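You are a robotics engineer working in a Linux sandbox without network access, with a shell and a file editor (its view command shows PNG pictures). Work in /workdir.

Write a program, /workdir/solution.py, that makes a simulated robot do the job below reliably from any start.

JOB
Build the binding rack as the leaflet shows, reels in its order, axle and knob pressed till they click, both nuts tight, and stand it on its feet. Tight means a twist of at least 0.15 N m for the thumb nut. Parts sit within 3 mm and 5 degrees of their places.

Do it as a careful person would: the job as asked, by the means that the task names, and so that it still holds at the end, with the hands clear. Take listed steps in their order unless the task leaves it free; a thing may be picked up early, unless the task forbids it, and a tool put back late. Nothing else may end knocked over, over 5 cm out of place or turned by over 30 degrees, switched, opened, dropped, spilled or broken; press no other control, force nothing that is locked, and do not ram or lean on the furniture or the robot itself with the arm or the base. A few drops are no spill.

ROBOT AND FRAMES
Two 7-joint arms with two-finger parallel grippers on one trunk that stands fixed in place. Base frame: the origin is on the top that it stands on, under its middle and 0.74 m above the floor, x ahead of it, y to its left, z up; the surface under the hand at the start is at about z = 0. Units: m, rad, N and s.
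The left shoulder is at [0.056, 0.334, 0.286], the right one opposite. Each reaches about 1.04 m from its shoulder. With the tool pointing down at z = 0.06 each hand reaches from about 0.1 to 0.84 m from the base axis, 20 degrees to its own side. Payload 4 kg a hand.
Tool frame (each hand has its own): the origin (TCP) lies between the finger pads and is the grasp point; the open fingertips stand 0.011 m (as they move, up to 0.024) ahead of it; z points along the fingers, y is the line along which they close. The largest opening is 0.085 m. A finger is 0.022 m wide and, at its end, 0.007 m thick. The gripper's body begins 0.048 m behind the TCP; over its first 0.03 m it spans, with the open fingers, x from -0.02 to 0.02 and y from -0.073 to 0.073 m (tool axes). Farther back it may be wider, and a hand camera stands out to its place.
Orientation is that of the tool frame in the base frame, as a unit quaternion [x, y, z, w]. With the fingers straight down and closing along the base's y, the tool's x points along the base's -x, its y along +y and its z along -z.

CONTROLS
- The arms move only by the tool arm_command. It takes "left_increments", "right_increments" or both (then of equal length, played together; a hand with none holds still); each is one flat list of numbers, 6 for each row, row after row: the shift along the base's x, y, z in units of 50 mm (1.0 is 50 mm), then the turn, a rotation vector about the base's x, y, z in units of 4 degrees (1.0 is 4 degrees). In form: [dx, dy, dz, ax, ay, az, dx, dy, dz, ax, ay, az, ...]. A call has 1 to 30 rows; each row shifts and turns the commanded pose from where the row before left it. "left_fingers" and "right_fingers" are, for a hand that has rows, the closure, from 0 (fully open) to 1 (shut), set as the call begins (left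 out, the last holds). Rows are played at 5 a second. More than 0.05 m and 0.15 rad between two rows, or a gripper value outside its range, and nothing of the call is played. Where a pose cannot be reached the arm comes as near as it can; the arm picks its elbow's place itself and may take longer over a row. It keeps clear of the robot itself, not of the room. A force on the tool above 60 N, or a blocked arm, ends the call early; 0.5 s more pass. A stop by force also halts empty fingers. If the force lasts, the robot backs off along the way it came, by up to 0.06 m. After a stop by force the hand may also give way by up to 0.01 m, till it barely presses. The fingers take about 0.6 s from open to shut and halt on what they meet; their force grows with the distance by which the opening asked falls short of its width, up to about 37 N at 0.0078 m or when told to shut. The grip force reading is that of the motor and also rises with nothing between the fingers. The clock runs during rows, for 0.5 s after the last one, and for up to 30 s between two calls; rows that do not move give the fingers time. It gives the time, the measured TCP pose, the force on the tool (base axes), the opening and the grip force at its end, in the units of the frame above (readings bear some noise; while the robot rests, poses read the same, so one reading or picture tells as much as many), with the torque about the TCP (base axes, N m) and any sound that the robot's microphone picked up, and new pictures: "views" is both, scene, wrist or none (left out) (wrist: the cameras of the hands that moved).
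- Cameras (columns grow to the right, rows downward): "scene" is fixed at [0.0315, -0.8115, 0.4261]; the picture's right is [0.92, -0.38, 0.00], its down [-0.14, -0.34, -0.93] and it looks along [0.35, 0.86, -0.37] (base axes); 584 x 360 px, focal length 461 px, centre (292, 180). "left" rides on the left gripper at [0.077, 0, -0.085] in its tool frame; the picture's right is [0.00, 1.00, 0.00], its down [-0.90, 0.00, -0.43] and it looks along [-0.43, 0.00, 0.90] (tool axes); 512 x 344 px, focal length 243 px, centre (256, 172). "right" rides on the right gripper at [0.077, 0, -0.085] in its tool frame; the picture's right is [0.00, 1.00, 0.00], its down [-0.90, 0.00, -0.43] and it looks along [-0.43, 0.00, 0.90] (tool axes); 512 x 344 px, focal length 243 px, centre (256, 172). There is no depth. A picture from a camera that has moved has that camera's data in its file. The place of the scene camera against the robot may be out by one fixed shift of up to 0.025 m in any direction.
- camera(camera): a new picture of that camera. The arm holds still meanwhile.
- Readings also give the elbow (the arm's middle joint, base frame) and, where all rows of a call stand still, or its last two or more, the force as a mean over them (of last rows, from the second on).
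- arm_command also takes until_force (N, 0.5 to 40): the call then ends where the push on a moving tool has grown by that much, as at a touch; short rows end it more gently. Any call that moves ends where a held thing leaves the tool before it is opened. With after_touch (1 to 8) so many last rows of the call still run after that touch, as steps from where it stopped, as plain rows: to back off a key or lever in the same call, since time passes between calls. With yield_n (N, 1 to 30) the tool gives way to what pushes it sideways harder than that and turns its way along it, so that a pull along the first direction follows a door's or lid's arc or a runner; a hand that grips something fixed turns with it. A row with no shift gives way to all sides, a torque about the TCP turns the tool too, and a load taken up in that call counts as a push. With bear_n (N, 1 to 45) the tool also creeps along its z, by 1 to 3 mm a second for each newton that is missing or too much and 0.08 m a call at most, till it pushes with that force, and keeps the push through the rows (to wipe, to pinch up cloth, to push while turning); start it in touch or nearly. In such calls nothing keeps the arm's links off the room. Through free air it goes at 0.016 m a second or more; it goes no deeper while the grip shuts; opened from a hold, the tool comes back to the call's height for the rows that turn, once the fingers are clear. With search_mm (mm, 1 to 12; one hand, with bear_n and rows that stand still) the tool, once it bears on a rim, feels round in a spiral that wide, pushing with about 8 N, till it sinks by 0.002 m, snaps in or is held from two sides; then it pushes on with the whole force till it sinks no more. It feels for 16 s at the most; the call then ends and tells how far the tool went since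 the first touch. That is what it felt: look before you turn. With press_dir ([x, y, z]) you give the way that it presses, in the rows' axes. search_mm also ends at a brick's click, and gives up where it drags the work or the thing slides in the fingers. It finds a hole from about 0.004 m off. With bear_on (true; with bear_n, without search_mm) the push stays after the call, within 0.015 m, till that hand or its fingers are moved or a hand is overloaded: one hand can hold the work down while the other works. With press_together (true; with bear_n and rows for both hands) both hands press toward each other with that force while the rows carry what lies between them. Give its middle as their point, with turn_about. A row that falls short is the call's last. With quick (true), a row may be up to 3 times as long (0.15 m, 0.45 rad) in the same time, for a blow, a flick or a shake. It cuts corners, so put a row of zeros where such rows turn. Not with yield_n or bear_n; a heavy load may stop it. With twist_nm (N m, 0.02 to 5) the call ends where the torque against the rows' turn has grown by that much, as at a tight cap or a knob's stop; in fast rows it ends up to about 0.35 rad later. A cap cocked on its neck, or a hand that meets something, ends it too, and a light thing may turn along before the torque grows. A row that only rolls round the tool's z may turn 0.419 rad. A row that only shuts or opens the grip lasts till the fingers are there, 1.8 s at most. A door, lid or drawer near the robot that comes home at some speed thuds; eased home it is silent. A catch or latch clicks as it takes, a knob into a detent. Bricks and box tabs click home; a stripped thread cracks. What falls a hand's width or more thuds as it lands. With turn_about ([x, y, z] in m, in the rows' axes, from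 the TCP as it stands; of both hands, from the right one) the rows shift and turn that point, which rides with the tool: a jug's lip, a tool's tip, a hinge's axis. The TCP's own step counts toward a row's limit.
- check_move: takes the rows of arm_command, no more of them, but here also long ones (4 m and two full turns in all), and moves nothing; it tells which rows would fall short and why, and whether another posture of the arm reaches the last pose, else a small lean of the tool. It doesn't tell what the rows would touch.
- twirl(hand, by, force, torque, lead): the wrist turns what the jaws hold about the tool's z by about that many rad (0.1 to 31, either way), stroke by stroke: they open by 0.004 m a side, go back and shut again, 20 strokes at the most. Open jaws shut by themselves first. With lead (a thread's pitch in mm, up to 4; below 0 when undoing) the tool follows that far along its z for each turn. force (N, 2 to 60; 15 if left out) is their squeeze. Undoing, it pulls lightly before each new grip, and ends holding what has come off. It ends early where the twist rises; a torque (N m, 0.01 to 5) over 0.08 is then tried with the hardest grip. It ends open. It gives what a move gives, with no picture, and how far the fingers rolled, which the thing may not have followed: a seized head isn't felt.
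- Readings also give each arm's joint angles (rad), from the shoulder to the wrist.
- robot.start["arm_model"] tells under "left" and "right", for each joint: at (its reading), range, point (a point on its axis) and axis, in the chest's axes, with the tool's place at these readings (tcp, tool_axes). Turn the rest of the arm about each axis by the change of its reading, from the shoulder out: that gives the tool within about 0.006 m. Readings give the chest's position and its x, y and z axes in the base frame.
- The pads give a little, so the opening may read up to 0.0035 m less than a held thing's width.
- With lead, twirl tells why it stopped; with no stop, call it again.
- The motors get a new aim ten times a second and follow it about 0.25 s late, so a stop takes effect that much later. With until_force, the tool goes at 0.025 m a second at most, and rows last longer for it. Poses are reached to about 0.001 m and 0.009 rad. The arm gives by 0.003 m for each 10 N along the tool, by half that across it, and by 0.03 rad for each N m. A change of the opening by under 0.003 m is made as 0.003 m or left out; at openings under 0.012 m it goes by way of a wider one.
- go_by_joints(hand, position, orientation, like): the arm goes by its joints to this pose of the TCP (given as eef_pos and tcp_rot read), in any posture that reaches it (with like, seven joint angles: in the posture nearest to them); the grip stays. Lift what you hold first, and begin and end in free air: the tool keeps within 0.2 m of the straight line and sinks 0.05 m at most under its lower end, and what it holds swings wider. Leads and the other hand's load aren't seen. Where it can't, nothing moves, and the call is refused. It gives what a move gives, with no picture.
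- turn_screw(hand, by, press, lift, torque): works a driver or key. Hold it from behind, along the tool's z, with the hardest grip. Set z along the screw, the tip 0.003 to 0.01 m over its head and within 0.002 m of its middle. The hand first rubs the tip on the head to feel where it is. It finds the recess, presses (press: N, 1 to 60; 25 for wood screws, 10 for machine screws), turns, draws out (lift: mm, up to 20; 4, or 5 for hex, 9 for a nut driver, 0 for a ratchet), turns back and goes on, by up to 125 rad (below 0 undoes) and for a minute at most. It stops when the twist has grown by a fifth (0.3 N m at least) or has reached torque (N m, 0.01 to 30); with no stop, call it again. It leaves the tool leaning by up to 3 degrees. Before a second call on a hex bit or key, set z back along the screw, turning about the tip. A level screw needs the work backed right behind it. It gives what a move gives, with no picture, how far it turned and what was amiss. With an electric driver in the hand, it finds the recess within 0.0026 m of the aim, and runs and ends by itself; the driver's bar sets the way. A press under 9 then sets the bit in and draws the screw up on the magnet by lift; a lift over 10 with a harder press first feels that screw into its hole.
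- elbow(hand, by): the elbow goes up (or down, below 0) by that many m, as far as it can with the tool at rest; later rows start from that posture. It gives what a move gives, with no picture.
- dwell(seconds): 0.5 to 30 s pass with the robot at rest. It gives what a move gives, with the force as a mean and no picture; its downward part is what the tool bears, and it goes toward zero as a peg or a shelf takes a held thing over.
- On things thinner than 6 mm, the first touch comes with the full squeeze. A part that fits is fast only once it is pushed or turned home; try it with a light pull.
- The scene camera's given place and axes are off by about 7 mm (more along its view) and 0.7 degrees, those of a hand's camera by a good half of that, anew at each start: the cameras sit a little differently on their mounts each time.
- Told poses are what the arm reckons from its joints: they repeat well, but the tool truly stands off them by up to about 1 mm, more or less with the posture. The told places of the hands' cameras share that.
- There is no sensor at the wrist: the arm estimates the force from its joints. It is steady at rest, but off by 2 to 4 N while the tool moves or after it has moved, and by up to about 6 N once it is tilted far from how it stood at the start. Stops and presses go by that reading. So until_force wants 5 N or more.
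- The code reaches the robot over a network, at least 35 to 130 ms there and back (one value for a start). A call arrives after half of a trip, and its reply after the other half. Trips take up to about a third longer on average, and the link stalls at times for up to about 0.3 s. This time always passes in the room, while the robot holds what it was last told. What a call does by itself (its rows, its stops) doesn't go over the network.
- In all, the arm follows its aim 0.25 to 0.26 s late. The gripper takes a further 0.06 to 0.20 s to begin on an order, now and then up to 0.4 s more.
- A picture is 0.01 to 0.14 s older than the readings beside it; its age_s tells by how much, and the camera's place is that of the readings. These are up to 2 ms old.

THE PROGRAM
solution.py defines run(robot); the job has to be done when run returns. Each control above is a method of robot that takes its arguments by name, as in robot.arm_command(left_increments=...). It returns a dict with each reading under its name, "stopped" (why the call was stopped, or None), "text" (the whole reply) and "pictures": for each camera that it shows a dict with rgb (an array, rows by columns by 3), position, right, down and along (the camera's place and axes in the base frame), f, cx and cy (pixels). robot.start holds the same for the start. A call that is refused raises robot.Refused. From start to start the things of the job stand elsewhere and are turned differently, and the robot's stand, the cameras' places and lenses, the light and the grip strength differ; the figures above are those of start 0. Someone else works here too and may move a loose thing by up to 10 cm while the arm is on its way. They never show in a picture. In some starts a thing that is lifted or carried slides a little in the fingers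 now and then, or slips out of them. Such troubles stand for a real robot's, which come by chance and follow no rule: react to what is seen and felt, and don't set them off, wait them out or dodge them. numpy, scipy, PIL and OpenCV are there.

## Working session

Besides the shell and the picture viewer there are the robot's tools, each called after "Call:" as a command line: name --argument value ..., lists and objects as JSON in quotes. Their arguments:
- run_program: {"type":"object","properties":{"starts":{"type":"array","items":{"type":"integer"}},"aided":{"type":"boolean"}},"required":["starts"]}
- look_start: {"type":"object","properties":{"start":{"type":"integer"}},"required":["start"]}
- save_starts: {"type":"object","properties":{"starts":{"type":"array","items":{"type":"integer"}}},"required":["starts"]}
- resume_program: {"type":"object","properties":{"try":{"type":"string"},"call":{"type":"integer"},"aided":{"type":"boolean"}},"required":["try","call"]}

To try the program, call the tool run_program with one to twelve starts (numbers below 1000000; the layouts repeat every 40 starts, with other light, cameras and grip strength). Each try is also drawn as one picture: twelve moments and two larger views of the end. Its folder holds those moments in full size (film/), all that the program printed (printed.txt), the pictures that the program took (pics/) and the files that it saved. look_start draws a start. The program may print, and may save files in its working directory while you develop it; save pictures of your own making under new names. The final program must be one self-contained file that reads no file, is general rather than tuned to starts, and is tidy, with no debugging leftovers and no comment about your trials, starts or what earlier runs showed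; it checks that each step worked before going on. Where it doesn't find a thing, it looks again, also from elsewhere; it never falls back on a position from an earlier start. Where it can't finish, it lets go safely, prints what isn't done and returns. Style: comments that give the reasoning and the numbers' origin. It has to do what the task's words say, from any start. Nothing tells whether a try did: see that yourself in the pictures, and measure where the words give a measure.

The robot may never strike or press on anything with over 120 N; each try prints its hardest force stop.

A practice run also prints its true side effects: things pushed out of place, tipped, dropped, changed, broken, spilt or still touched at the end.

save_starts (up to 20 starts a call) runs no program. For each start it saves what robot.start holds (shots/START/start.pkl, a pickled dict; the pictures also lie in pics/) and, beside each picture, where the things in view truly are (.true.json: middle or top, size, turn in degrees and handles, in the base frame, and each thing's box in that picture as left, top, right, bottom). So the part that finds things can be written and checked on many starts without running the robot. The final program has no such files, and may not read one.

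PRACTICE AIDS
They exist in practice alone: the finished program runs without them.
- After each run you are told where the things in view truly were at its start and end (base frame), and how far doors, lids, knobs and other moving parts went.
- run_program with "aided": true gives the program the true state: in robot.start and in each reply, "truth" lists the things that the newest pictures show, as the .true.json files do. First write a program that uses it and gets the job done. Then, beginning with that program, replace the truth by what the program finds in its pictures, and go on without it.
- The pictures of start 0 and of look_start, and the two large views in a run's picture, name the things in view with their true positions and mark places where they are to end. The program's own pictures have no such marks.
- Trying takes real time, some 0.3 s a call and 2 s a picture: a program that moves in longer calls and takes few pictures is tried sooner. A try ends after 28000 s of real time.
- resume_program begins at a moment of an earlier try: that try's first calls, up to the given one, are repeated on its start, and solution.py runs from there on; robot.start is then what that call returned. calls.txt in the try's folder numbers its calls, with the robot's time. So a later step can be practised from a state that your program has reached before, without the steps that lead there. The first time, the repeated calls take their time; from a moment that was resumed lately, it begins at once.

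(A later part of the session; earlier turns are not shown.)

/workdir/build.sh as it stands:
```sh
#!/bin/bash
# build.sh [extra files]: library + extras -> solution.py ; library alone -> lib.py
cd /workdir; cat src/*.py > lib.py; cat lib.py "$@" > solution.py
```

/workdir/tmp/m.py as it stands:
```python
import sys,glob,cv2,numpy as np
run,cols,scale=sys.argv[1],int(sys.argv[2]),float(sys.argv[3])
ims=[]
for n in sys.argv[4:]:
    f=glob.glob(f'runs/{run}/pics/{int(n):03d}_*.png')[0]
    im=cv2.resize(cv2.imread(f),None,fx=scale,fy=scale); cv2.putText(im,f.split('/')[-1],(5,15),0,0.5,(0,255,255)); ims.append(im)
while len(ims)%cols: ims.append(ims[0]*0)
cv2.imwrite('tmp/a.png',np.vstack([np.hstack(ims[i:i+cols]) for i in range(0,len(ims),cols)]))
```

```bash
cd /workdir && cat src/i_handle.py | sed -n 1,352p
```

```text
# ----------------------------------------------------------------------- taking and placing
# How far above a thing's underside the fingertips end. The axle is held so deep that the
# palm is right over its end, and can push it.
GRIP_LOW = {'spacer': 0.0018, 'reel': 0.005, 'sleeve': 0.060, 'nut': 0.003, 'knob': 0.005,
            'axle': 0.143, 'frame': 0.0025, 'cheek': 0.0025}
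# Leans of the hand in degrees, first the usual ones. At 38 the wrist clears the shaft while
# the camera, underneath, still clears the bench. Below 0 the camera is on top.
USUAL_LEANS = {'axle': (0,), 'cheek': (0, 25, -25), 'nut': (0, 38), 'knob': (0, 38)}
MORE_LEANS = (48, 28, 18, 9, -12, -25, -40, -60)
SPARE_OPENING = 0.014
EASY = 1.5       # a way that costs more comes close to things or to the joints' ends


class Grip:
    """One way for the fingers to hold a thing: the tool's pose in the thing's own frame.

    The upright through point runs through the middle of the pads' square ends.
    """

    def __init__(self, kind, lean, point=(0, 0, 0), side=0, width=None, low=None):
        self.lean, self.width = np.radians(lean), width or 2 * TURNED[kind][0]
        R = tool_axes(np.radians(side), self.lean)
        height = (low or GRIP_LOW[kind]) + FINGER_HALF * (np.cos(self.lean) + abs(np.sin(self.lean)))
        self.pose = Pose(point + height * Z - R[:, 2] * (finger_reach(self.width) - FINGER_HALF), R)
        self.opening = self.width + SPARE_OPENING


def grips(thing, leans):
    """Round parts are taken across; the cheek across its stem, or across one end of its bar."""
    if thing.kind == 'cheek':
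        stem = [((0, -0.035, 0), side, 2 * STEM_HALF) for side in (90, -90)]
        bar = [((x, RODS[0, 1], 0), side, BAR_TOP - FOOT) for x in (-0.038, 0.038) for side in (0, 180)]
        return [Grip('cheek', lean, *place) for lean in leans for place in stem + bar]
    if not thing.fallen:
        return [Grip(thing.kind, lean) for lean in leans]
    # On a fallen part the pads' corners (16 mm from their middle) have to stay off the bench.
    # That leaves a flat ring little pad, unless they reach past its underside.
    point = max(0, 0.0172 - resting_poses(thing.kind, True)[0].at(thing.height / 2 * Z)[2]) * X
    low = {'spacer': -0.003, 'nut': -0.002, 'knob': 0.001, 'axle': 0.1}.get(thing.kind)
    return [Grip(thing.kind, lean, point, low=low) for lean in leans if lean > 30]


def rescue_grips(thing):
    """(cost, grip) for a part however it lies: the fingers close level, with little to spare."""
    if thing.kind == 'cheek':
        return [(abs(grip.lean), grip) for grip in grips(thing, (0, 25, -25, 45, -45))]
    (radius, height, _), axis = TURNED[thing.kind], thing.pose.R[:, 2]
    tilt, along, long = np.hypot(*axis[:2]), np.degrees(heading(axis)), height > 0.05
    # The pads close within 20 degrees of square to its axis or, on its faces, of along it.
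    sides = [(along + side, 2 * radius) for side in range(0, 360, 10)
             if tilt * abs(np.sin(np.radians(side))) < (0.1 if long else 0.34)]
    sides += [(along + side, height) for side in (90, -90) if tilt > 0.94 and not long]
    depth = radius if long and tilt > 0.5 else radius * tilt + height / 2 * abs(axis[2])
    # The fingertips go past its middle or, if it is about upright, at least 5 mm past its top.
    # The axle is so thin that they had better go past its underside.
    lows = [(0, max(0.002, depth - FINGER_HALF)), (0.8, depth + height / 2 - 0.005 - 0.015 * long)]
    if tilt > 0.34:
        lows = [(0, -0.005), (0.3, -0.0002), (0.8, 0.0013)] if thing.kind == 'axle' else lows[:1]
    found = []
    for (side, width), lean, shift, (cost, low) in itertools.product(
            sides, (0, 18, -18, 35, -35, 50, -50, -65), (0, 0.5, -0.5, 1, -1), lows):
        offset = shift * (min(0.4 * height, 0.065) * axis if long else 0.008 * level(np.radians(side)))
        grip = Grip(thing.kind, lean, thing.middle + offset - depth * Z, side, width, low)
        grip.pose, grip.opening = thing.pose.inverse() @ grip.pose, width + 0.008
        # It would squirt out unless the pads cover 3 mm of the line that they press on.
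        across, _, ahead = grip.pose.local(np.outer(np.arange(0, height, 0.001), Z)).T
        if width != height and ((abs(across) < FINGER_HALF - 0.001) & (ahead < finger_reach(width) - 0.001)).sum() < 3:
            continue
        # It can be stood upright afterwards only if the fingers point partly along its axis.
        skew, lengthwise = abs(grip.pose.R[2, 1]), -grip.pose.R[2, 2]
        lengthwise = {'axle': 1, 'knob': lengthwise}.get(thing.kind, abs(lengthwise))
        found.append((cost + 0.5 * abs(grip.lean) + 0.2 * abs(shift) + 12 * np.linalg.norm(offset)
                      + 3 * min(skew, 1 - skew) + 1.5 * (lengthwise < 0.5) + 4 * max(0, -lengthwise), grip))
    return found


def approaches(at):
    """(cost, poses) that lead to a grip, through a pose to look from and one just over it.

    Under something, or close by it, a leaning hand can also come in at a slant.
    """
    near, nearer = at.raised(0.045), at.raised(0.012)
    return [(0, [near.moved(0.085 * Z + 0.05 * backward(at)), near, at]),
            (0.6, [nearer.moved(-0.12 * at.R[:, 2]), nearer, at])][:1 + (at.R[2, 2] > -0.9)]


def spins(kind):
    """The turns about its axis that leave a thing as it is."""
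    return [lying(0 * Z, yaw) for yaw in np.radians(np.arange(0, 360, 15) if kind in TURNED else [0])]


def backward(tool):
    """The level part of the way from the fingers to the wrist."""
    return flat(-tool.R[:, 2])


class Place:
    """Where a part is to go: a seat on a carrier, or (None) a pose on the bench.

    rise is how far over that seat it meets the shaft or hole that it goes onto. It is
    there once it has come down to within slack of the seat.
    """

    def __init__(self, carrier, seat, rise=0.0, slack=0.008):
        self.carrier, self.seat, self.rise, self.slack = carrier, seat, rise, slack

    @property
    def pose(self):
        return self.carrier.pose @ self.seat if self.carrier else self.seat


class Handler(Lookout):
    """Takes parts up and puts them down, looking before each touch."""

    def take_ways(self, hand, thing, grip):
        """Ways to a grip on a part, from any side that is as good as another."""
        alike = [thing.pose @ spin for spin in spins(thing.kind)]
        if thing.fallen:
            alike = [thing.pose] + [flipped(thing.pose, thing)] * (thing.kind not in ONE_WAY)
        options = [(cost, poses, grip) for pose in alike
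                   for cost, poses in approaches(pose @ grip.pose)[:1 if thing.carrier else 2]]
        return self.ways(hand, options, opening=grip.opening, load=(thing, grip.pose.inverse()),
                         mate=thing.carrier, others=self.at_home(other(hand)))

    def put_ways(self, hand, thing, hold, opening, place):
        """Ways through a pose to look from, one over the place, and the place itself."""
        options = []
        for spin in spins(thing.kind):
            at = place.pose @ spin @ hold.inverse()
            near = at.raised(place.rise + 0.018)
            # Fingers that do not close level would let a part roll off the lower one.
            options += [(cost + 5 * abs(at.R[2, 1]), [near.moved(0.02 * Z + back * backward(at)), near, at], None)
                        for cost, back in ((0, 0.12), (0.5, 0.03)) if at.R[2, 2] < -0.3]
        return self.ways(hand, options, opening=opening, load=(thing, hold), mate=place.carrier,
                         others=self.at_home(other(hand)))

    def leads_to(self, way):
        """Whether a path leads to the start of a way, with both arms setting out from home."""
        room = self.room(way.hand, way.tag.opening, others=self.at_home(other(way.hand)) + (0, 0, 0, 0.02))
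        return room.path(self.homes[way.hand].q, way.q, self.mishaps) is not None

    def plans(self, parts, place):
        """Yield (part, way to take it) for grips that also serve at the place, the best first."""
        for leans in (USUAL_LEANS.get(parts[0].kind, (38, 0)), MORE_LEANS):
            ranked, puts = [], {}
            for hand, part in itertools.product(HANDS, parts):
                for k, grip in enumerate(grips(part, leans)):
                    key = hand, k, part.fallen
                    if key not in puts:
                        puts[key] = self.put_ways(hand, part, grip.pose.inverse(), grip.opening, place)
                    ranked += [(puts[key][0].cost + way.cost + abs(grip.lean) + part.fallen + 0.3 * rank, part, way)
                               for rank, way in enumerate(puts[key] and self.take_ways(hand, part, grip)[:3])]
            for _, part, way in sorted(ranked, key=lambda entry: entry[0])[:8]:
                if self.leads_to(way):
                    yield part, way

    def approach(self, way):
        """Bring an empty hand to the start of a way, with the other one out of the way; False if it cannot."""
        self.go_home(other(way.hand))
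        self.set_opening(way.hand, way.tag.opening)
        if self.travel(way.hand, way.q):
            return True
        self.go_home(way.hand)
        return self.travel(way.hand, way.q)

    def fetch(self, plans):
        """Take a part by the first plan that the arm can follow; gives the hand, or None."""
        for part, way in plans:
            if self.approach(way):
                self.take(part, way)
                self.withdraw(way.hand)
                return way.hand
        return None

    def take(self, thing, way):
        """From the start of a way, measure a part twice and close the fingers on it."""
        hand, grip, expected, middle = way.hand, way.tag, thing.pose, thing.middle
        self.way_out[hand] = grip.opening, way.poses[1].p[2], way.poses[0]
        for stage in (1, 2):
            self.measure(self.look(hand), thing)
            if np.linalg.norm(thing.middle - middle) > 0.012:
                raise Trouble(f'the {thing.name} has been moved')
            # A round part has a heading worth following only once it has fallen over.
            pose = thing.pose if thing.kind in BOARDS or thing.fallen else expected.moved(thing.middle - middle)
            _, near, at = (pose @ expected.inverse() @ planned for planned in way.poses)
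            self.move(hand, near if stage == 1 else at.raised(0.012))
        if self.move(hand, at, step=0.004, touch=TOUCH + 3):
            thing.lost = True
            raise Trouble(f'the fingers met something at the {thing.name}')
        self.settle(hand, at)
        self.close_on(hand, thing, grip)
        thing.put_on(None, at @ grip.pose.inverse())
        thing.askew, thing.mishaps, thing.leads = False, 0, []
        self.held[hand], self.hold[hand] = thing, self.pose(hand).inverse() @ thing.pose

    def close_on(self, hand, thing, grip, opening=0):
        self.set_opening(hand, opening)
        thing.gripped = self.opening(hand)
        if not -0.004 < thing.gripped - grip.width < 0.003:
            # A nut that is a turn or more down its thread can only stray with the frame.
            (thing.carrier if thing.turned > 2 * np.pi else thing).lost = True
            raise Trouble(f'the fingers did not close on the {thing.name}')

    def tool_for(self, hand, target):
        """The tool's pose, nearest to how it stands, that has the held thing at a target."""
        thing = self.held[hand]
        R = swing(thing.pose.R[:, 2], target.R[:, 2]) @ thing.pose.R if thing.kind in TURNED else target.R
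        return Pose(target.p, R) @ self.hold[hand].inverse()

    def bring(self, hand, place):
        """Carry the held part to where it can be lowered onto a place, and measure both."""
        thing = self.held[hand]
        opening = thing.gripped + SPARE_OPENING
        self.go_home(other(hand))
        for _ in range(3):
            hold, target = self.hold[hand], place.pose
            way = self.reach(self.put_ways(hand, thing, hold, opening, place))
            if not way:
                raise Trouble(f'no free way leads to the place for the {thing.name}')
            view = self.look(hand)
            # The hand's own camera looks along the axle, and cannot tell well if that has swung between the pads.
            swings = thing.kind == 'axle' and (thing.mishaps or hold.R[2, 2] > -0.95)
            self.measure_hold([view] + (self.side_views(hand) if swings else []), hand)
            if place.carrier:
                self.measure(view, place.carrier)
            # The way holds good for small changes only.
            changes = np.array([hold.distance(self.hold[hand]), target.distance(place.pose)])
            if (changes < (0.005, 0.06)).all():
                break
        # The axle reaches so far up between the fingers that they have to rise more to be clear of it.
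        self.way_out[hand] = opening, way.poses[1].p[2], way.poses[0].raised(0.035 * (thing.kind == 'axle'))

    def lower(self, hand, place):
        """Lower the held part onto a place until it rests there, feeling for the way in."""
        self.bring(hand, place)
        thing, target = self.held[hand], place.pose
        at, clicks = self.tool_for(hand, target), self.clicks
        self.move(hand, at.raised(place.rise + 0.018))
        if not (self.clicks > clicks or self.move(hand, at.raised(place.rise + 0.005), step=0.005, touch=TOUCH)):
            self.settle(hand, at.raised(place.rise + 0.005), self.hold[hand].p)
        for _ in range(6):
            down = thing.pose.p[2] - target.p[2] + place.slack + 0.002
            touched = self.clicks > clicks or self.move(hand, self.pose(hand).raised(-down), step=0.005, touch=TOUCH)
            short = thing.pose.p[2] - target.p[2]
            if not touched and short < 0.001 - place.slack:
                break
            # A part that has slid down in the fingers can click home sooner than expected.
            if short < place.slack or self.clicks > clicks:
                return
            if not place.rise or short > place.rise + 0.01:
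                # Nothing should be there, and the force reading can deceive: back off and try again.
                self.move(hand, self.pose(hand).raised(0.004))
            elif not self.feel_in(hand, short > place.rise - 0.006):
                break
        raise Trouble(f'the {thing.name} does not come to rest in its place')

    def feel_in(self, hand, on_top):
        """Hop the held part about on the rim that stopped it; tells whether it sank in.

        The doubt about the hole is a cloud of guesses. A miss discounts those near it, and
        the next hop aims where most are left. On top of a shaft the doubt is 1 to 2 mm, most
        along the camera's heading, and the bore's play takes the shaft from 0.8 mm off.
        Farther down, at the shoulder under a rod's thread, there is less of both.
        """
        thing = self.held[hand]
        rim, yaw = thing.middle, thing.pose.yaw
        # The cheek's turn counts by how far it moves its holes.
        lever = RODS[1, 0] if thing.kind == 'cheek' else 0.0
        spread, catch = ((0.0016, 0.001, 0.013 * lever), 0.0008) if on_top else ((0.0007, 0.0007, 0.008 * lever), 0.0005)
        # A second try casts wider.
        cloud = np.random.default_rng(0).normal(size=(1500, 3)) * spread * (1.5 if thing.mishaps else 1)
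        guesses = lying(0 * Z, self.pose(hand).yaw).at(cloud)
        near, odds = np.linalg.norm(guesses[:, None] - guesses, axis=2) < catch, np.ones(len(guesses))
        for hop in range(24):
            here = flat(thing.middle - rim) + wrap(thing.pose.yaw - yaw) * lever * Z
            odds[np.linalg.norm(guesses - here, axis=1) < catch] *= 0.1
            change = guesses[(near @ odds).argmax()] - here
            spin = change[2] / lever * Z if lever else 0 * Z
            shift = flat(change) + np.cross(spin, self.pose(hand).p - thing.middle)
            # Aiming 2.5 mm under the rim presses on it with some 6 N.
            rows = np.outer([0.004 if hop else 0.0015, 0.002, 0, -0.004, -0.002, 0], [0, 0, 1, 0, 0, 0])
            rows[1] += [*shift, *spin]
            stopped = self.rows(hand, rows)
            self.check_hold(hand)
            if stopped or thing.middle[2] < rim[2] - 0.0014:
                return not stopped
            # A part that creeps up in the fingers has not sunk.
            rim[2] = min(rim[2], thing.middle[2] + 0.0004)
        return False

    def let_go(self, hand, place):
        thing = self.held[hand]
        self.held[hand] = None
        thing.put_on(place.carrier, place.seat)
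        thuds = self.heard['thud']
        self.withdraw(hand)
        if self.heard['thud'] > thuds:
            thing.lost = True
            raise Trouble(f'the {thing.name} fell when it was let go')

    def free_poses(self, thing):
        """Empty places for a thing in the part of the bench that is easy to work on, the best first."""
        others = np.vstack([self.fixtures, spheres_of(
            t for t in self.things if t is not thing and t.carrier is not thing and not t.lost)])
        others = others[others[:, 2] < TIP_Z + 0.05]
        yaws = np.radians(np.arange(0, 360, 45)) if thing.kind in BOARDS else [0]
        middle, own = flat(thing.pose.local(thing.middle)), own_balls(thing.kind)[::3]
        ranked = []
        for spot, yaw in itertools.product(plane_grid(np.arange(0.2, 0.5, 0.04),
                                                      np.arange(-0.3, 0.4, 0.05)).reshape(-1, 3), yaws):
            pose = lying(spot, yaw) @ Pose(-middle)
            apart = np.linalg.norm(pose.at(own[:, :3])[:, None, :2] - others[:, :2], axis=2)
            gap = min((apart - own[:, 3:] - others[:, 3]).min(), (self.corner - spot[:2]).min() - 0.1)
            if gap > 0.015:
                # Room round it counts most; the frame should not be moved far either.
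                effort = np.dot(thing.pose.distance(pose), (1, 0.04)) * (thing.kind == 'frame')
                ranked.append((np.linalg.norm(spot - (0.33, 0.03, 0)) - 3 * min(gap, 0.09) + effort, pose))
        poses = []
        for _, pose in sorted(ranked, key=lambda entry: entry[0]):
            if all(np.dot(pose.distance(better), (1, 0.1)) > 0.06 for better in poses):
                poses.append(pose)
        return poses

    def holder_places(self, thing):
        """The empty places in the holder that would take this part."""
        holder = self.all('holder')[0]
        return [Place(holder, seat, AXLE_STUB if kind == 'axle' else PEG_TOP - HOLDER_H, 0.006)
                for kind, seat in HOLDER_SEATS
                if kind == thing.kind and all(rider.seat.distance(seat)[0] > 0.01 for rider in holder.riders)]

    def rescue_ways(self, thing):
        """Yield ways to any grip at all on a part, about the best first.

        There are thousands of grips, so they are ranked by the hand's room alone and planned in batches.
        """
        rooms = {hand: dict(mate=thing, snug=True, others=self.at_home(other(hand))) for hand in HANDS}
        choice, ranked, dice = rescue_grips(thing), [], np.random.default_rng(thing.rescues)
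        for opening in {grip.opening for _, grip in choice}:
            some = [(cost, grip, thing.pose @ grip.pose) for cost, grip in choice if grip.opening == opening]
            gaps = self.room('left', opening, **rooms['left']).line_clearance(*sample_lines([[at] for *_, at in some]))
            # After a try that failed, chance makes for another grip.
            ranked += [(cost + dice.uniform(0, 0.3 * min(thing.rescues - 1, 3)), gap, grip, at)
                       for (cost, grip, at), gap in zip(some, gaps) if gap > 0]
        ranked.sort(key=lambda entry: entry[0] + Room.tightness(entry[1]))
        for first in range(0, len(ranked), 100):
            batch, ways = ranked[first:first + 100], []
            for hand, opening in itertools.product(HANDS, {grip.opening for _, _, grip, _ in batch}):
                ways += self.ways(hand, [(cost + more, poses, grip) for cost, _, grip, at in batch
                                         if grip.opening == opening for more, poses in approaches(at)],
                                  opening=opening, **rooms[hand])
            yield from filter(self.leads_to, sorted(ways, key=lambda way: way.cost)[:4])
```

```bash
cd /workdir && ./py tmp/m.py 052_start550 3 1 374 401 429 455 491 532 536 539 544
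```

```text
(no output)
```

View /workdir/tmp/a.png

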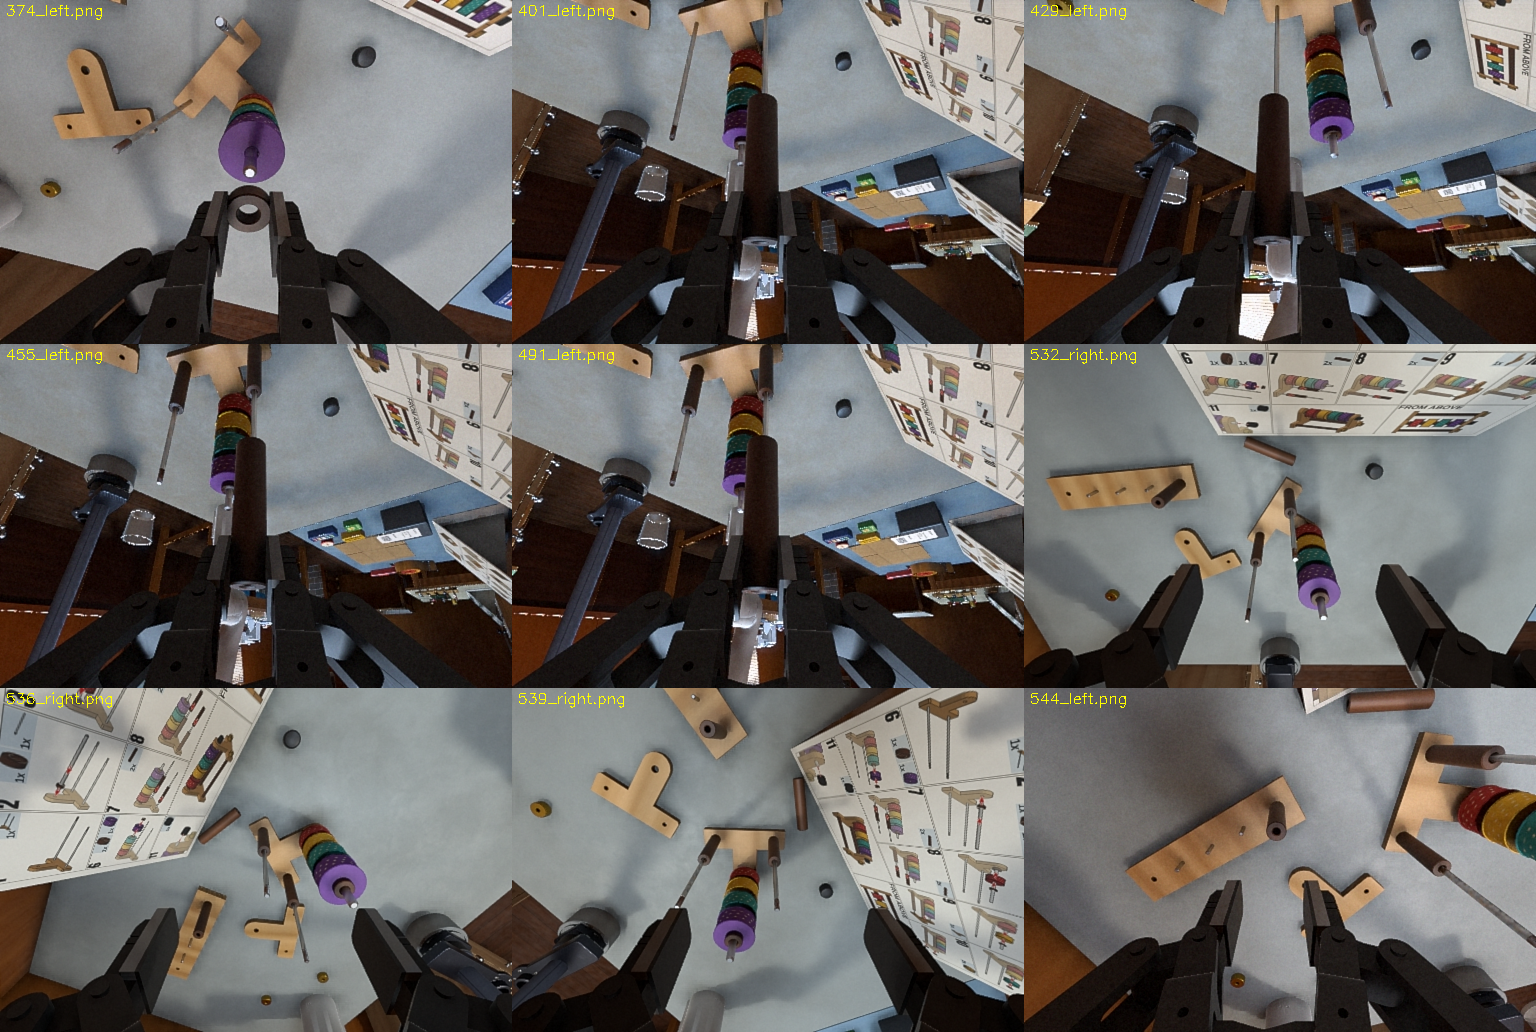

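```bash
cd /workdir && cat exp/dev.py && ./build.sh exp/dev.py
```

```text
# ---- development harness
import pickle as _pk, time as _tm
np.set_printoptions(precision=4, suppress=True, linewidth=170)
_LOG=open('dev.txt','w'); _NV=[0]; _N=[0]; _T0=_tm.time()
_print=print
def dbg(*a): _print(*a,file=_LOG,flush=True)
_call=Hands.call
def _call2(self,control,**k):
    _N[0]+=1
    try: st=_call(self,control,**k)
    except Exception as e: dbg(_N[0],'REFUSED',control,e); raise
    h=k.get('hand') or ('left' if 'left_increments' in k else 'right'); o=self.reading
    ex=[l[:150] for l in o['text'].split('\n') if not l.startswith(('left_','right_','chest','t:','left joints','right joints'))]
    n=len(k.get(h+'_increments',[]))//6
    ex=[e for e in ex if e]
    if n==1 and len(k)==1 and not ex: return st
    dbg(' ',_N[0],'t%.0f'%o['t'],'r%.0f'%(_tm.time()-_T0),control[:5],h[0],n or '',{a:(round(b,2) if isinstance(b,float) else b) for a,b in k.items() if a not in('hand','position','orientation','like') and 'incr' not in a} or '',np.array(o[h+'_eef_pos']),'F',np.array(o[h+'_ft_force']),'w',o[h+'_gripper_width'],('dq %.2f'%np.abs(np.array(k['like'])-self.joints(h)).max()) if 'like' in k else '',ex or '')
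    return st
Hands.call=_call2
_K={'frame':'rack frame','spacer':'spacer ring','reel':'binding reel','sleeve':'rail sleeve','cheek':'end cheek','axle':'reel axle','nut':'thumb nut','knob':'axle knob','holder':'rail holder'}
def _mid(t): return t.pose.at((0,-0.033,0.1075)) if t.kind=='frame' else t.middle
_vinit=View.__init__
def _vinit2(self,picture,mount,tool,opening,parts):
    _vinit(self,picture,mount,tool,opening,parts)
    import sys; f=sys._getframe(1); st=[]
    while f and len(st)<5: st.append(f.f_code.co_name); f=f.f_back
    hand=sys._getframe(1).f_locals.get('hand'); H=sys._getframe(1).f_locals.get('self')
    things=[(t.kind,t.name,t.pose.p,t.pose.R,t.lost) for t in getattr(H,'things',[])]
    self.n=_N[0]
    for tr in (getattr(getattr(H,'robot',None),'_truth',None) or []) if things else []:
        c=[t for t in H.things if _K.get(t.kind)==tr['name'] and t.kind!='holder']
        if c:
            e,t=min(((_mid(t)-tr['centre'],t) for t in c),key=lambda x:np.linalg.norm(x[0]))
            if np.linalg.norm(e)>(0.004 if t in H.held.values() else 0.008): dbg('    OFF v%d'%_N[0],tr['name'],tr['centre'],'tilt',tr['tilt'],'nearest',t.name,(e*1000).round(0),'held' if t in H.held.values() else '','lost' if any(t.lost for t in c) else '')
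    _VIEWS=open('views_%02d.pkl'%(_NV[0]//50),'ab'); _NV[0]+=1
    _pk.dump(dict(n=_N[0],hand=hand,corner=getattr(H,'corner',None),carriers=[t.carrier and H.things.index(t.carrier) for t in getattr(H,'things',[])],stack=st,picture=picture,mount=mount.copy(),p=tool.p,R=tool.R,opening=opening,parts=parts,things=things,truth=getattr(getattr(H,'robot',None),'_truth',None)),_VIEWS); _VIEWS.close()
View.__init__=_vinit2
class _Robot:
    def __init__(s,r): s._r=r; s._truth=r.start.get('truth')
    def __getattr__(s,a): return getattr(s._r,a)
    def camera(s,**k):
        _N[0]+=1; o=s._r.camera(**k); s._truth=o.get('truth'); return o
    def check_move(s,**k):
        _N[0]+=1; return s._r.check_move(**k)
def _true(H,thing):
    K={'frame':'rack frame','spacer':'spacer ring','reel':'binding reel','sleeve':'rail sleeve','cheek':'end cheek','axle':'reel axle','nut':'thumb nut','knob':'axle knob','holder':'rail holder'}
    m=_mid(thing)
    c=[t for t in getattr(H.robot,'_truth',None) or [] if t['name']==K[thing.kind]]
    if not c: return ''
    t=min(c,key=lambda t:np.linalg.norm(t['centre']-m))
    return 'est-true %s tilt %s'%(((m-t['centre'])*1000).round(1),t.get('tilt'))+(' dyaw %.1f'%np.degrees(wrap(thing.pose.yaw-np.radians(t['yaw']))) if thing.kind in BOARDS else '')
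_last=[]
_fit=fit
def fit(*a,**k):
    _last.append(_fit(*a,**k)); return _last[-1]
def _wrap(name,get):
    f=getattr(Lookout,name)
    def g(self,view,x,*a,**k):
        t=get(self,x); p=t.pose; _last.clear(); r='LOST'
        try: r=f(self,view,x,*a,**k); return r
        finally: dbg('   ',name,'v%s'%([v.n for v in view] if isinstance(view,list) else view.n),t.name,r,' '.join('%d/%.2f'%l[0] for l in _last),'moved',((t.middle-(p@t.pose.inverse()).at(t.middle))*1000).round(1),'turn',np.degrees(to_rotvec(t.pose.R@p.R.T)).round(1),_true(self,t))
    setattr(Lookout,name,g)
_wrap('measure',lambda s,x:x); _wrap('measure_hold',lambda s,x:s.held[x])
def _trace(cls,name,before=None,after=None):
    f=getattr(cls,name)
    def g(self,*a,**k):
        if before: dbg('==',name,*before(self,*a,**k))
        c=_tm.process_time(); r=f(self,*a,**k)
        if after: dbg('   ',name,'->',*after(self,r,*a,**k),'cpu %.0f'%(_tm.process_time()-c))
        return r
    setattr(cls,name,g)
_trace(Handler,'take',lambda s,t,w:(t.name,t.pose.p,w.hand,'lean %.0f'%np.degrees(w.tag.lean),'side %.0f'%np.degrees(heading(w.poses[-1].R[:,0])),'cost %.2f'%w.cost))
_trace(Handler,'feel_in',lambda s,h,top:('SHORT',s.held[h].name,s.held[h].pose.p,top),lambda s,r,h,top:(r,s.held[h].pose.p))
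_trace(Handler,'lower',None,lambda s,r,h,pl:(s.held[h].name,'off seat',((s.held[h].pose.p-pl.pose.p)*1000).round(1)))
_trace(Job,'put_down',lambda s,h:(h,s.held[h].name))
_trace(Lookout,'find',lambda s,t,pl=():(t.name,t.pose.p,len(pl)),lambda s,r,t,pl=():(t.middle,'tilt %.0f'%np.degrees(np.arccos(np.clip(t.pose.R[2,2],-1,1))),'ASKEW' if t.askew else '',t.carrier and t.carrier.name,_true(s,t)))
_SEARCH=open('searches.pkl','wb'); _sight=Search.sightings
def _sight2(s,places,hints=()):
    T=s.known+[s.thing]+s.thing.riders; c=_tm.process_time()
    _pk.dump(dict(views=[v.n for v in s.views],low=s.low,high=s.high,things=[(t.kind,t.colour,t.pose.p,t.pose.R,T.index(t.carrier) if t.carrier in T else None) for t in T],k=len(s.known),places=[(c_ and T.index(c_),p.p,p.R) for c_,p in places if c_ is None or c_ in T]),_SEARCH); _SEARCH.flush()
    r=_sight(s,places,hints)
    dbg('    sightings v%d'%s.views[0].n,len(s.views),'size %.2f'%(s.high-s.low).max(),' | '.join('%.2f %s t%.0f%s%s'%(x.score,x.middle.round(3),np.degrees(np.arccos(np.clip(x.seat.R[2,2],-1,1))),' A'*bool(x.askew),' seat'*bool(x.carrier)) for x in r[:4]),'cpu %.0f'%(_tm.process_time()-c))
    return r
Search.sightings=_sight2
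_trace(Job,'rescue',lambda s,t:(t.name,t.middle,t.rescues),lambda s,r,t:(r,))
_trace(Handler,'bring',lambda s,h,pl:(h,s.held[h].name,pl.carrier and pl.carrier.name,pl.pose.p,pl.pose.R[:,2].round(1)))
_trace(RackHandler,'reach_round',lambda s,w:(w.hand,'lean %.0f'%np.degrees(w.tag.lean),w.tag.pose.p,'cost %.2f'%w.cost,'route',len(w.poses),'frame',s.frame.pose.p,'yaw %.0f'%np.degrees(s.frame.pose.yaw)))
_trace(Job,'make_room',lambda s,w,th:([t.name for t in th],),lambda s,r,w,th:())
_trace(RackHandler,'wrench',None,lambda s,r,h,n,*a:(r,'turns %.2f'%(n.turned/2/np.pi)))
_trace(RackHandler,'screw_plans',None,lambda s,r,n:([(round(c,2),h.hand,t[0].tag) for c,h,t in r[:4]],))
def print(*a): _print(*a); dbg('PRINT',*a)
import io as _io, base64 as _b64, zlib as _zl, types as _ty, traceback as _tb
class _P(_pk.Pickler):
    def persistent_id(s,o):
        if isinstance(o,Pose):
            for k,(_,seat) in enumerate(STEPS):
                if o is seat: return 'STEP%d'%k
        if isinstance(o,(type,_ty.FunctionType)) and globals().get(o.__name__) is o and o.__module__==Pose.__module__: return o.__name__
class _U(_pk.Unpickler):
    def persistent_load(s,n): return STEPS[int(n[4:])][1] if n.startswith('STEP') else globals()[n]
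def ckpt(job,label='',**extra):
    d={k:v for k,v in job.__dict__.items() if k not in('robot',)}
    d['reading']={k:v for k,v in job.reading.items() if k not in('pictures','truth')}
    with open('ck_%d.pkl'%_N[0],'wb') as f: _P(f).dump((d,extra))
    dbg('## ckpt',_N[0],label)
def _ck(cls,name):
    if not hasattr(cls,name): return
    f=getattr(cls,name)
    def g(self,*a,**k):
        ckpt(self,name+' %d'%self.done); return f(self,*a,**k)
    setattr(cls,name,g)
for _n in ('step','lower','tighten','stand_up','press_home','find_lost_'): _ck(Job,_n)
_STATE=None
def experiment(job,extra): job.build()
_run=run
def run(robot):
    _pk.dump({k:v for k,v in robot.start.items() if k!='pictures'},open('start.pkl','wb'))
    try:
        if _STATE:
            d,extra=_U(_io.BytesIO(_zl.decompress(_b64.b64decode(_STATE[1])))).load(); _N[0]=_STATE[0]
            job=Job.__new__(Job); job.__dict__.update(d); job.robot=_Robot(robot)
            if not hasattr(job,'done'):
                job.done=len(job.frame.riders); job.fast=set(job.frame.riders[:1]); job.way_out=dict.fromkeys(HANDS)
                for k,r in enumerate(job.frame.riders): r.seat=STEPS[k][1]
            for t in job.things: t.__dict__.setdefault('turned',0.0); t.__dict__.setdefault('askew',False); t.__dict__.setdefault('mishaps',0); t.__dict__.setdefault('rescues',0); t.__dict__.setdefault('leads',[])
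            job.__dict__.setdefault('cleared',set()); job.__dict__.setdefault('mishaps',0)
            if isinstance(job.heard,list): job.heard=collections.Counter(snap=sum(t.kind in ONE_WAY for t in job.fast)); job.tight=job.fast
            experiment(job,extra)
        else: _run(_Robot(robot))
    except Exception: dbg(_tb.format_exc(limit=-3)); print('EXC',_tb.format_exc().splitlines()[-1])
    finally: dbg('real %.0f s, cpu %.0f s'%(_tm.time()-_T0,_tm.process_time()))
```

Call:
run_program --starts '[550,543,533]' --aided true

```text
start 550: the program ran to its end; ended at 1356 s after 839 calls; force stops 0; side effects: none; picture: runs/053_start550/film.png
truly, at the start (base frame, m): rack frame middle [0.375, -0.021, 0.107], turned 156.0 degrees; binding reel middle [0.25, -0.158, 0.015], turned -161.0 degrees; spacer ring middle [0.543, 0.174, 0.005], turned 105.0 degrees; binding reel middle [0.354, -0.192, 0.015], turned -55.0 degrees; spacer ring middle [0.225, -0.252, 0.005], turned -79.0 degrees; binding reel middle [0.367, -0.32, 0.015], turned 121.0 degrees; spacer ring middle [0.286, -0.242, 0.005], turned -5.0 degrees; binding reel middle [0.483, -0.382, 0.015], turned 159.0 degrees; spacer ring middle [0.295, -0.309, 0.005], turned -178.0 degrees; rail sleeve middle [0.442, 0.322, 0.06], turned -85.0 degrees; rail sleeve middle [0.446, 0.272, 0.06], turned -85.0 degrees; rail sleeve middle [0.45, 0.222, 0.06], turned -85.0 degrees; rail sleeve middle [0.454, 0.172, 0.06], turned -85.0 degrees; end cheek middle [0.304, 0.169, 0.007], turned -66.0 degrees; reel axle middle [0.437, 0.375, 0.11], turned -85.0 degrees; axle knob middle [0.474, -0.163, 0.01], turned -146.0 degrees
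truly, at the end (base frame, m): rack frame middle [0.162, 0.068, 0.059], turned -135.0 degrees; binding reel middle [0.208, 0.022, 0.092], turned 45.0 degrees; binding reel middle [0.179, 0.051, 0.092], turned 45.0 degrees; binding reel middle [0.15, 0.079, 0.091], turned 45.0 degrees; binding reel middle [0.122, 0.108, 0.091], turned -135.0 degrees; rail sleeve middle [0.233, 0.07, 0.019], turned 45.0 degrees; rail sleeve middle [0.161, -0.004, 0.019], turned 46.0 degrees; rail sleeve middle [0.172, 0.131, 0.017], turned 45.0 degrees; rail sleeve middle [0.099, 0.058, 0.018], turned 46.0 degrees; end cheek middle [0.099, 0.13, 0.059], turned -135.0 degrees; thumb nut middle [0.053, 0.102, 0.018], turned 45.0 degrees; thumb nut middle [0.126, 0.176, 0.018], turned 44.0 degrees; axle knob middle [0.087, 0.143, 0.092], turned -136.0 degrees
The rack is built and stands on its feet.

start 543: the program ran to its end; ended at 1451 s after 833 calls; force stops 0; side effects: none; picture: runs/053_start543/film.png
truly, at the start (base frame, m): rack frame middle [0.339, 0.122, 0.107], turned -96.0 degrees; spacer ring middle [0.467, 0.129, 0.005], turned -55.0 degrees; binding reel middle [0.311, -0.063, 0.015], turned 142.0 degrees; spacer ring middle [0.441, 0.064, 0.005], turned 65.0 degrees; binding reel middle [0.341, -0.161, 0.015], turned -8.0 degrees; spacer ring middle [0.237, 0.076, 0.005], turned 163.0 degrees; binding reel middle [0.144, 0.046, 0.015], turned -178.0 degrees; spacer ring middle [0.369, 0.008, 0.005], turned 168.0 degrees; binding reel middle [0.124, -0.215, 0.015], turned -61.0 degrees; spacer ring middle [0.483, -0.222, 0.005], turned -73.0 degrees; rail sleeve middle [0.545, 0.456, 0.06], turned -93.0 degrees; rail sleeve middle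 [0.542, 0.406, 0.06], turned -93.0 degrees; rail sleeve middle [0.54, 0.356, 0.06], turned -93.0 degrees; rail sleeve middle [0.537, 0.306, 0.06], turned -93.0 degrees; end cheek middle [0.354, 0.293, 0.007], turned 176.0 degrees; reel axle middle [0.548, 0.509, 0.11], turned -93.0 degrees
truly, at the end (base frame, m): rack frame middle [0.203, -0.068, 0.059], turned -45.0 degrees; spacer ring middle [0.149, -0.121, 0.091], turned -45.0 degrees; binding reel middle [0.249, -0.022, 0.091], turned 135.0 degrees; spacer ring middle [0.263, -0.007, 0.091], turned -45.0 degrees; binding reel middle [0.22, -0.05, 0.091], turned -46.0 degrees; spacer ring middle [0.177, -0.093, 0.091], turned -45.0 degrees; binding reel middle [0.191, -0.079, 0.091], turned -45.0 degrees; spacer ring middle [0.235, -0.036, 0.091], turned 135.0 degrees; binding reel middle [0.163, -0.107, 0.091], turned -45.0 degrees; spacer ring middle [0.206, -0.065, 0.091], turned -45.0 degrees; rail sleeve middle [0.201, 0.005, 0.018], turned -45.0 degrees; rail sleeve middle [0.275, -0.07, 0.017], turned 135.0 degrees; rail sleeve middle [0.213, -0.131, 0.018], turned -45.0 degrees; rail sleeve middle [0.14, -0.057, 0.018], turned -45.0 degrees; end cheek middle [0.141, -0.13, 0.059], turned -45.0 degrees; reel axle middle [0.202, -0.068, 0.092], turned -45.0 degrees
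Mishap: the spacer is no longer where it was
The rack is built and stands on its feet.

start 533: the program ran to its end; ended at 1538 s after 897 calls; force stops 0; side effects: none; picture: runs/053_start533/film.png
truly, at the start (base frame, m): rack frame middle [0.346, -0.121, 0.107], turned -103.0 degrees; spacer ring middle [0.354, -0.248, 0.005], turned -49.0 degrees; binding reel middle [0.301, -0.416, 0.015], turned 139.0 degrees; spacer ring middle [0.136, -0.242, 0.005], turned 175.0 degrees; binding reel middle [0.218, -0.561, 0.015], turned 101.0 degrees; binding reel middle [0.019, -0.433, 0.015], turned -56.0 degrees; spacer ring middle [0.191, -0.136, 0.005], turned -174.0 degrees; spacer ring middle [0.4, -0.506, 0.005], turned 33.0 degrees; rail sleeve middle [0.422, 0.2, 0.06], turned -95.0 degrees; rail sleeve middle [0.418, 0.15, 0.06], turned -95.0 degrees; rail sleeve middle [0.414, 0.1, 0.06], turned -95.0 degrees; rail sleeve middle [0.41, 0.05, 0.06], turned -95.0 degrees; end cheek middle [0.214, 0.131, 0.007], turned 28.0 degrees; reel axle middle [0.426, 0.253, 0.11], turned -95.0 degrees; thumb nut middle [0.051, 0.193, 0.007], turned -84.0 degrees; thumb nut middle [0.488, 0.145, 0.007], turned -91.0 degrees
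truly, at the end (base frame, m): rack frame middle [0.203, -0.032, 0.059], turned -134.0 degrees; spacer ring middle [0.264, -0.092, 0.092], turned -135.0 degrees; binding reel middle [0.25, -0.078, 0.091], turned 45.0 degrees; spacer ring middle [0.207, -0.036, 0.091], turned 46.0 degrees; binding reel middle [0.221, -0.05, 0.091], turned 45.0 degrees; binding reel middle [0.192, -0.021, 0.091], turned -178.0 degrees; binding reel middle [0.164, 0.007, 0.091], turned 46.0 degrees; spacer ring middle [0.236, -0.064, 0.091], turned 46.0 degrees; rail sleeve middle [0.14, -0.043, 0.018], turned -134.0 degrees; rail sleeve middle [0.213, 0.031, 0.018], turned -134.0 degrees; rail sleeve middle [0.203, -0.104, 0.018], turned -134.0 degrees; rail sleeve middle [0.275, -0.03, 0.018], turned 46.0 degrees; end cheek middle [0.141, 0.03, 0.059], turned -134.0 degrees; thumb nut middle [0.167, 0.076, 0.017], turned -134.0 degrees; axle knob middle [0.128, 0.042, 0.092], turned -134.0 degrees
Mishap: the fingers did not close on the spacer
Mishap: no free way leads to the place for the sleeve
Mishap: no free way leads to the place for the sleeve
The rack is built and stands on its feet.
```

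```bash
cd /workdir && ./build.sh && cmp solution.py final_v3.py; grep -v -E "^ +[0-9]+ t" runs/053_start550/dev.txt | grep -v ckpt | cut -c1-190 | awk '/take sleeve/{f=1} f' | head -50; echo; grep -E "measure v[0-9]+ frame" runs/053_start550/dev.txt | cut -c1-190 | head -16
```

```text
== take sleeve [0.4417 0.3221 0.016 ] left lean 38 side 35 cost 0.32
    measure v326 sleeve True 55/1.00 55/1.00 55/1.00 moved [-0.7 -0.2  0. ] turn [0. 0. 0.] est-true [ 0.1 -0.2 -0.5] tilt 0
    measure v329 sleeve True 55/1.00 55/1.00 55/1.00 moved [ 0. -0.  0.] turn [-0.  0. -0.] est-true [ 0.1 -0.2 -0.5] tilt 0
== bring left sleeve frame [ 0.4395 -0.0019  0.014 ] [0. 0. 1.]
    measure_hold v[339] sleeve None 38/0.82 38/0.84 39/0.85 38/0.87 39/0.87 41/0.61 40/0.68 41/0.68 41/0.61 42/0.55 41/0.63 41/0.66 44/0.57 43/0.53 41/0.68 45/0.53 45/0.51 46/0.54 46/0.43 47
    measure v339 frame True 159/0.89 159/0.89 158/0.89 moved [-0. -0. -0.] turn [-0.   0.  -0.3] est-true [0.4 0.5 0.5] tilt 0 dyaw -0.0
    lower -> sleeve off seat [-0.1 -0.4 -0.1] cpu 1
== take sleeve [0.446  0.2723 0.016 ] left lean 38 side 65 cost 0.13
    measure v353 sleeve True 55/1.00 55/1.00 55/1.00 moved [-0.2 -0.  -0. ] turn [-0. -0. -0.] est-true [ 0.8  0.2 -0.5] tilt 0
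    measure v356 sleeve True 55/1.00 55/1.00 55/1.00 moved [-0.1 -0.5 -0. ] turn [-0. -0. -0.] est-true [ 0.7 -0.2 -0.5] tilt 0
== bring left sleeve frame [0.3446 0.0401 0.014 ] [0. 0. 1.]
    measure_hold v[366] sleeve None 39/0.90 39/0.87 39/0.87 41/0.93 41/0.93 41/0.90 41/0.68 41/0.95 41/0.95 43/0.70 41/0.68 41/0.95 45/0.60 45/0.60 43/0.63 47/0.57 47/0.57 45/0.60 47/0.53 47
    measure v366 frame True 200/0.84 200/0.83 200/0.83 moved [ 1.3  0.8 -0. ] turn [-0.   0.   1.3] est-true [0.7 0.2 0.5] tilt 0 dyaw 0.3
    lower -> sleeve off seat [-0.3  0.1  0.5] cpu 1
== take sleeve [0.4502 0.2224 0.016 ] left lean 38 side 65 cost 0.08
    measure v380 sleeve True 55/1.00 55/1.00 55/1.00 moved [ 0.  -0.3 -0. ] turn [-0.  0. -0.] est-true [ 0.2  0.1 -0.5] tilt 0
    measure v383 sleeve True 55/0.98 55/0.98 55/0.98 moved [-0.4 -0.3  0. ] turn [-0. -0.  0.] est-true [-0.1 -0.2 -0.5] tilt 0
== bring left sleeve frame [ 0.4405 -0.      0.101 ] [0. 0. 1.]
    measure_hold v[393] sleeve None 39/0.92 39/0.92 39/0.92 39/0.90 39/0.90 39/0.90 41/0.66 41/0.95 39/0.90 43/0.56 43/0.58 41/0.95 44/0.57 45/0.44 43/0.53 47/0.53 47/0.53 45/0.47 49/0.55 49
    measure v393 frame True 266/0.82 266/0.83 266/0.83 moved [-0.   0.6 -0. ] turn [-0.   0.  -1.1] est-true [ 0.7 -0.2  0.5] tilt 0 dyaw 0.2
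== feel_in SHORT sleeve [ 0.441  -0.0006  0.1975] False
    feel_in -> True [ 0.441  -0.0014  0.1948] cpu 0
    lower -> sleeve off seat [ 0.3 -0.3  0.9] cpu 1
== take sleeve [0.4544 0.1726 0.016 ] left lean 38 side 65 cost 0.10
    measure v406 sleeve True 55/1.00 55/1.00 55/1.00 moved [-0.5 -0.5 -0. ] turn [-0. -0. -0.] est-true [-0.1  0.1 -0.5] tilt 0
    measure v409 sleeve True 55/0.95 55/0.95 55/0.95 moved [ 0.3 -0.2 -0. ] turn [-0. -0. -0.] est-true [ 0.2 -0.1 -0.5] tilt 0
== bring left sleeve frame [0.3457 0.0414 0.101 ] [0. 0. 1.]
    measure_hold v[419] sleeve None 38/0.92 38/0.92 38/0.89 38/0.92 39/0.85 40/0.80 40/0.75 40/0.78 40/0.80 42/0.60 40/0.78 40/0.78 44/0.61 44/0.61 44/0.61 46/0.61 46/0.61 44/0.59 46/0.52 47
    measure v419 frame True 282/0.88 283/0.88 282/0.88 moved [ 0.8 -0.3 -0. ] turn [-0.  -0.   0.1] est-true [ 0.5 -0.5  0.5] tilt 0 dyaw 0.2
    lower -> sleeve off seat [ 0.  -0.1 -0.6] cpu 1
== take cheek [ 0.3343  0.1822 -0.    ] left lean 0 side 114 cost 0.79
    measure v434 cheek True 117/1.00 117/1.00 117/1.00 moved [-0.2 -0.1 -0. ] turn [ 0. -0. -0.] est-true [-0.1 -0.2 -0. ] tilt 0 dyaw -0.3
    measure v437 cheek True 113/0.97 113/0.97 113/0.97 moved [ 0.1 -0.2 -0. ] turn [ 0. -0.  0.] est-true [ 0.1 -0.4 -0. ] tilt 0 dyaw -0.3
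== bring left cheek frame [ 0.3642 -0.0477  0.188 ] [0. 0. 1.]
    measure_hold v[448] cheek None 81/0.99 81/0.99 81/0.99 81/0.99 81/0.99 81/0.99 82/0.55 81/0.99 81/0.99 90/0.46 89/0.46 80/0.99 93/0.27 90/0.37 89/0.46 94/0.23 94/0.24 95/0.40 98/0.22 98/
    measure v448 frame True 34/0.62 34/0.62 34/0.62 moved [-0.1  3.2  0. ] turn [ 0.   0.  -0.3] est-true [0.3 1.7 0.5] tilt 0 dyaw 1.0
== feel_in SHORT cheek [ 0.3638 -0.0438  0.2149] True
    feel_in -> True [ 0.3606 -0.0435  0.2117] cpu 0
== feel_in SHORT cheek [ 0.3609 -0.0435  0.1962] False
    feel_in -> True [ 0.3606 -0.0435  0.1942] cpu 0
    lower -> cheek off seat [-3.2  0.9 -0.2] cpu 1
== take nut [0.1171 0.232  0.    ] left lean 38 side -60 cost 0.16
    measure v489 nut True 29/0.97 29/0.97 29/0.97 moved [-0.4 -0.  -0. ] turn [-0. -0.  0.] est-true [ -74.3 -143.    -0.5] tilt 0
    measure v492 nut True 29/0.93 29/0.93 29/0.93 moved [-0.1  0.1 -0. ] turn [-0. -0. -0.] est-true [ -74.4 -142.9   -0.5] tilt 0
== bring left nut frame [0.4415 0.002  0.202 ] [0. 0. 1.]
    measure_hold v[503] nut None 21/1.00 21/1.00 21/1.00 21/1.00 21/1.00 21/1.00 23/0.35 23/0.35 21/1.00 25/0.40 25/0.40 25/0.40 25/0.56 25/0.44 25/0.40 29/0.41 29/0.34 25/0.44 29/0.34 29/0.
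    measure v503 frame True 352/0.78 351/0.78 351/0.77 moved [-2.6  0.4  0. ] turn [ 0.  -0.   0.1] est-true [-0.2 -0.9  0.5] tilt 0 dyaw 0.1
    lower -> nut off seat [0.3 0.4 6.8] cpu 1
    screw_plans -> [(np.float64(1.05), 'right', 4.5), (np.float64(1.56), 'left', 4.5), (np.float64(0.58), 'right', 4.5), (np.float64(0.62), 'left', 4.5)] cpu 2
== reach_round right lean 55 [ 0.063  -0.0721  0.0832] cost 0.76 route 3 frame [ 0.3614 -0.0441 -0.    ] yaw 156

    measure v43 frame True 81/0.99 81/0.99 81/0.99 moved [-0.3 -0.1 -0. ] turn [-0.  0. -0.] est-true [-0.3 -0.2  0.5] tilt 0 dyaw 0.2
    measure v83 frame True 131/0.89 131/0.89 131/0.89 moved [ 0.9  1.  -0. ] turn [-0.  0.  0.] est-true [ 0.6 -0.3  0.5] tilt 0 dyaw 0.3
    measure v114 frame True 122/0.91 122/0.91 122/0.91 moved [-0.9  1.2  0. ] turn [ 0.  0. -0.] est-true [-0.3  0.9  0.5] tilt 0 dyaw 0.3
    measure v146 frame True 124/0.85 124/0.85 124/0.85 moved [-0.2  0.4 -0. ] turn [-0.   0.   0.1] est-true [-0.5  0.3  0.5] tilt 0 dyaw 0.3
    measure v176 frame True 135/0.93 135/0.93 135/0.93 moved [-0.8  0.1 -0. ] turn [-0.   0.  -0.6] est-true [-0.3  0.4  0.5] tilt 0 dyaw -0.3
    measure v206 frame True 140/0.86 140/0.86 140/0.86 moved [ 0.6  0.7 -0. ] turn [-0.   0.   0.1] est-true [0.3 1.1 0.5] tilt 0 dyaw -0.2
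    measure v235 frame True 151/0.87 151/0.87 151/0.87 moved [ 0.5 -0.9 -0. ] turn [-0.   0.   0.2] est-true [-0.1  0.3  0.5] tilt 0 dyaw 0.1
    measure v260 frame True 158/0.84 158/0.84 158/0.84 moved [ 0.5 -0.2 -0. ] turn [-0.   0.  -0.1] est-true [0.3 0.  0.5] tilt 0 dyaw -0.1
    measure v287 frame True 167/0.87 167/0.86 167/0.86 moved [-0.2 -0.1 -0. ] turn [ 0.  0. -0.] est-true [ 0.1 -0.1  0.5] tilt 0 dyaw -0.1
    measure v314 frame True 178/0.81 178/0.81 178/0.81 moved [ 0.3  0.6 -0. ] turn [-0.   0.   0.3] est-true [0.4 0.5 0.5] tilt 0 dyaw 0.3
    measure v339 frame True 159/0.89 159/0.89 158/0.89 moved [-0. -0. -0.] turn [-0.   0.  -0.3] est-true [0.4 0.5 0.5] tilt 0 dyaw -0.0
    measure v366 frame True 200/0.84 200/0.83 200/0.83 moved [ 1.3  0.8 -0. ] turn [-0.   0.   1.3] est-true [0.7 0.2 0.5] tilt 0 dyaw 0.3
    measure v393 frame True 266/0.82 266/0.83 266/0.83 moved [-0.   0.6 -0. ] turn [-0.   0.  -1.1] est-true [ 0.7 -0.2  0.5] tilt 0 dyaw 0.2
    measure v419 frame True 282/0.88 283/0.88 282/0.88 moved [ 0.8 -0.3 -0. ] turn [-0.  -0.   0.1] est-true [ 0.5 -0.5  0.5] tilt 0 dyaw 0.2
    measure v448 frame True 34/0.62 34/0.62 34/0.62 moved [-0.1  3.2  0. ] turn [ 0.   0.  -0.3] est-true [0.3 1.7 0.5] tilt 0 dyaw 1.0
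    measure v503 frame True 352/0.78 351/0.78 351/0.77 moved [-2.6  0.4  0. ] turn [ 0.  -0.   0.1] est-true [-0.2 -0.9  0.5] tilt 0 dyaw 0.1
```

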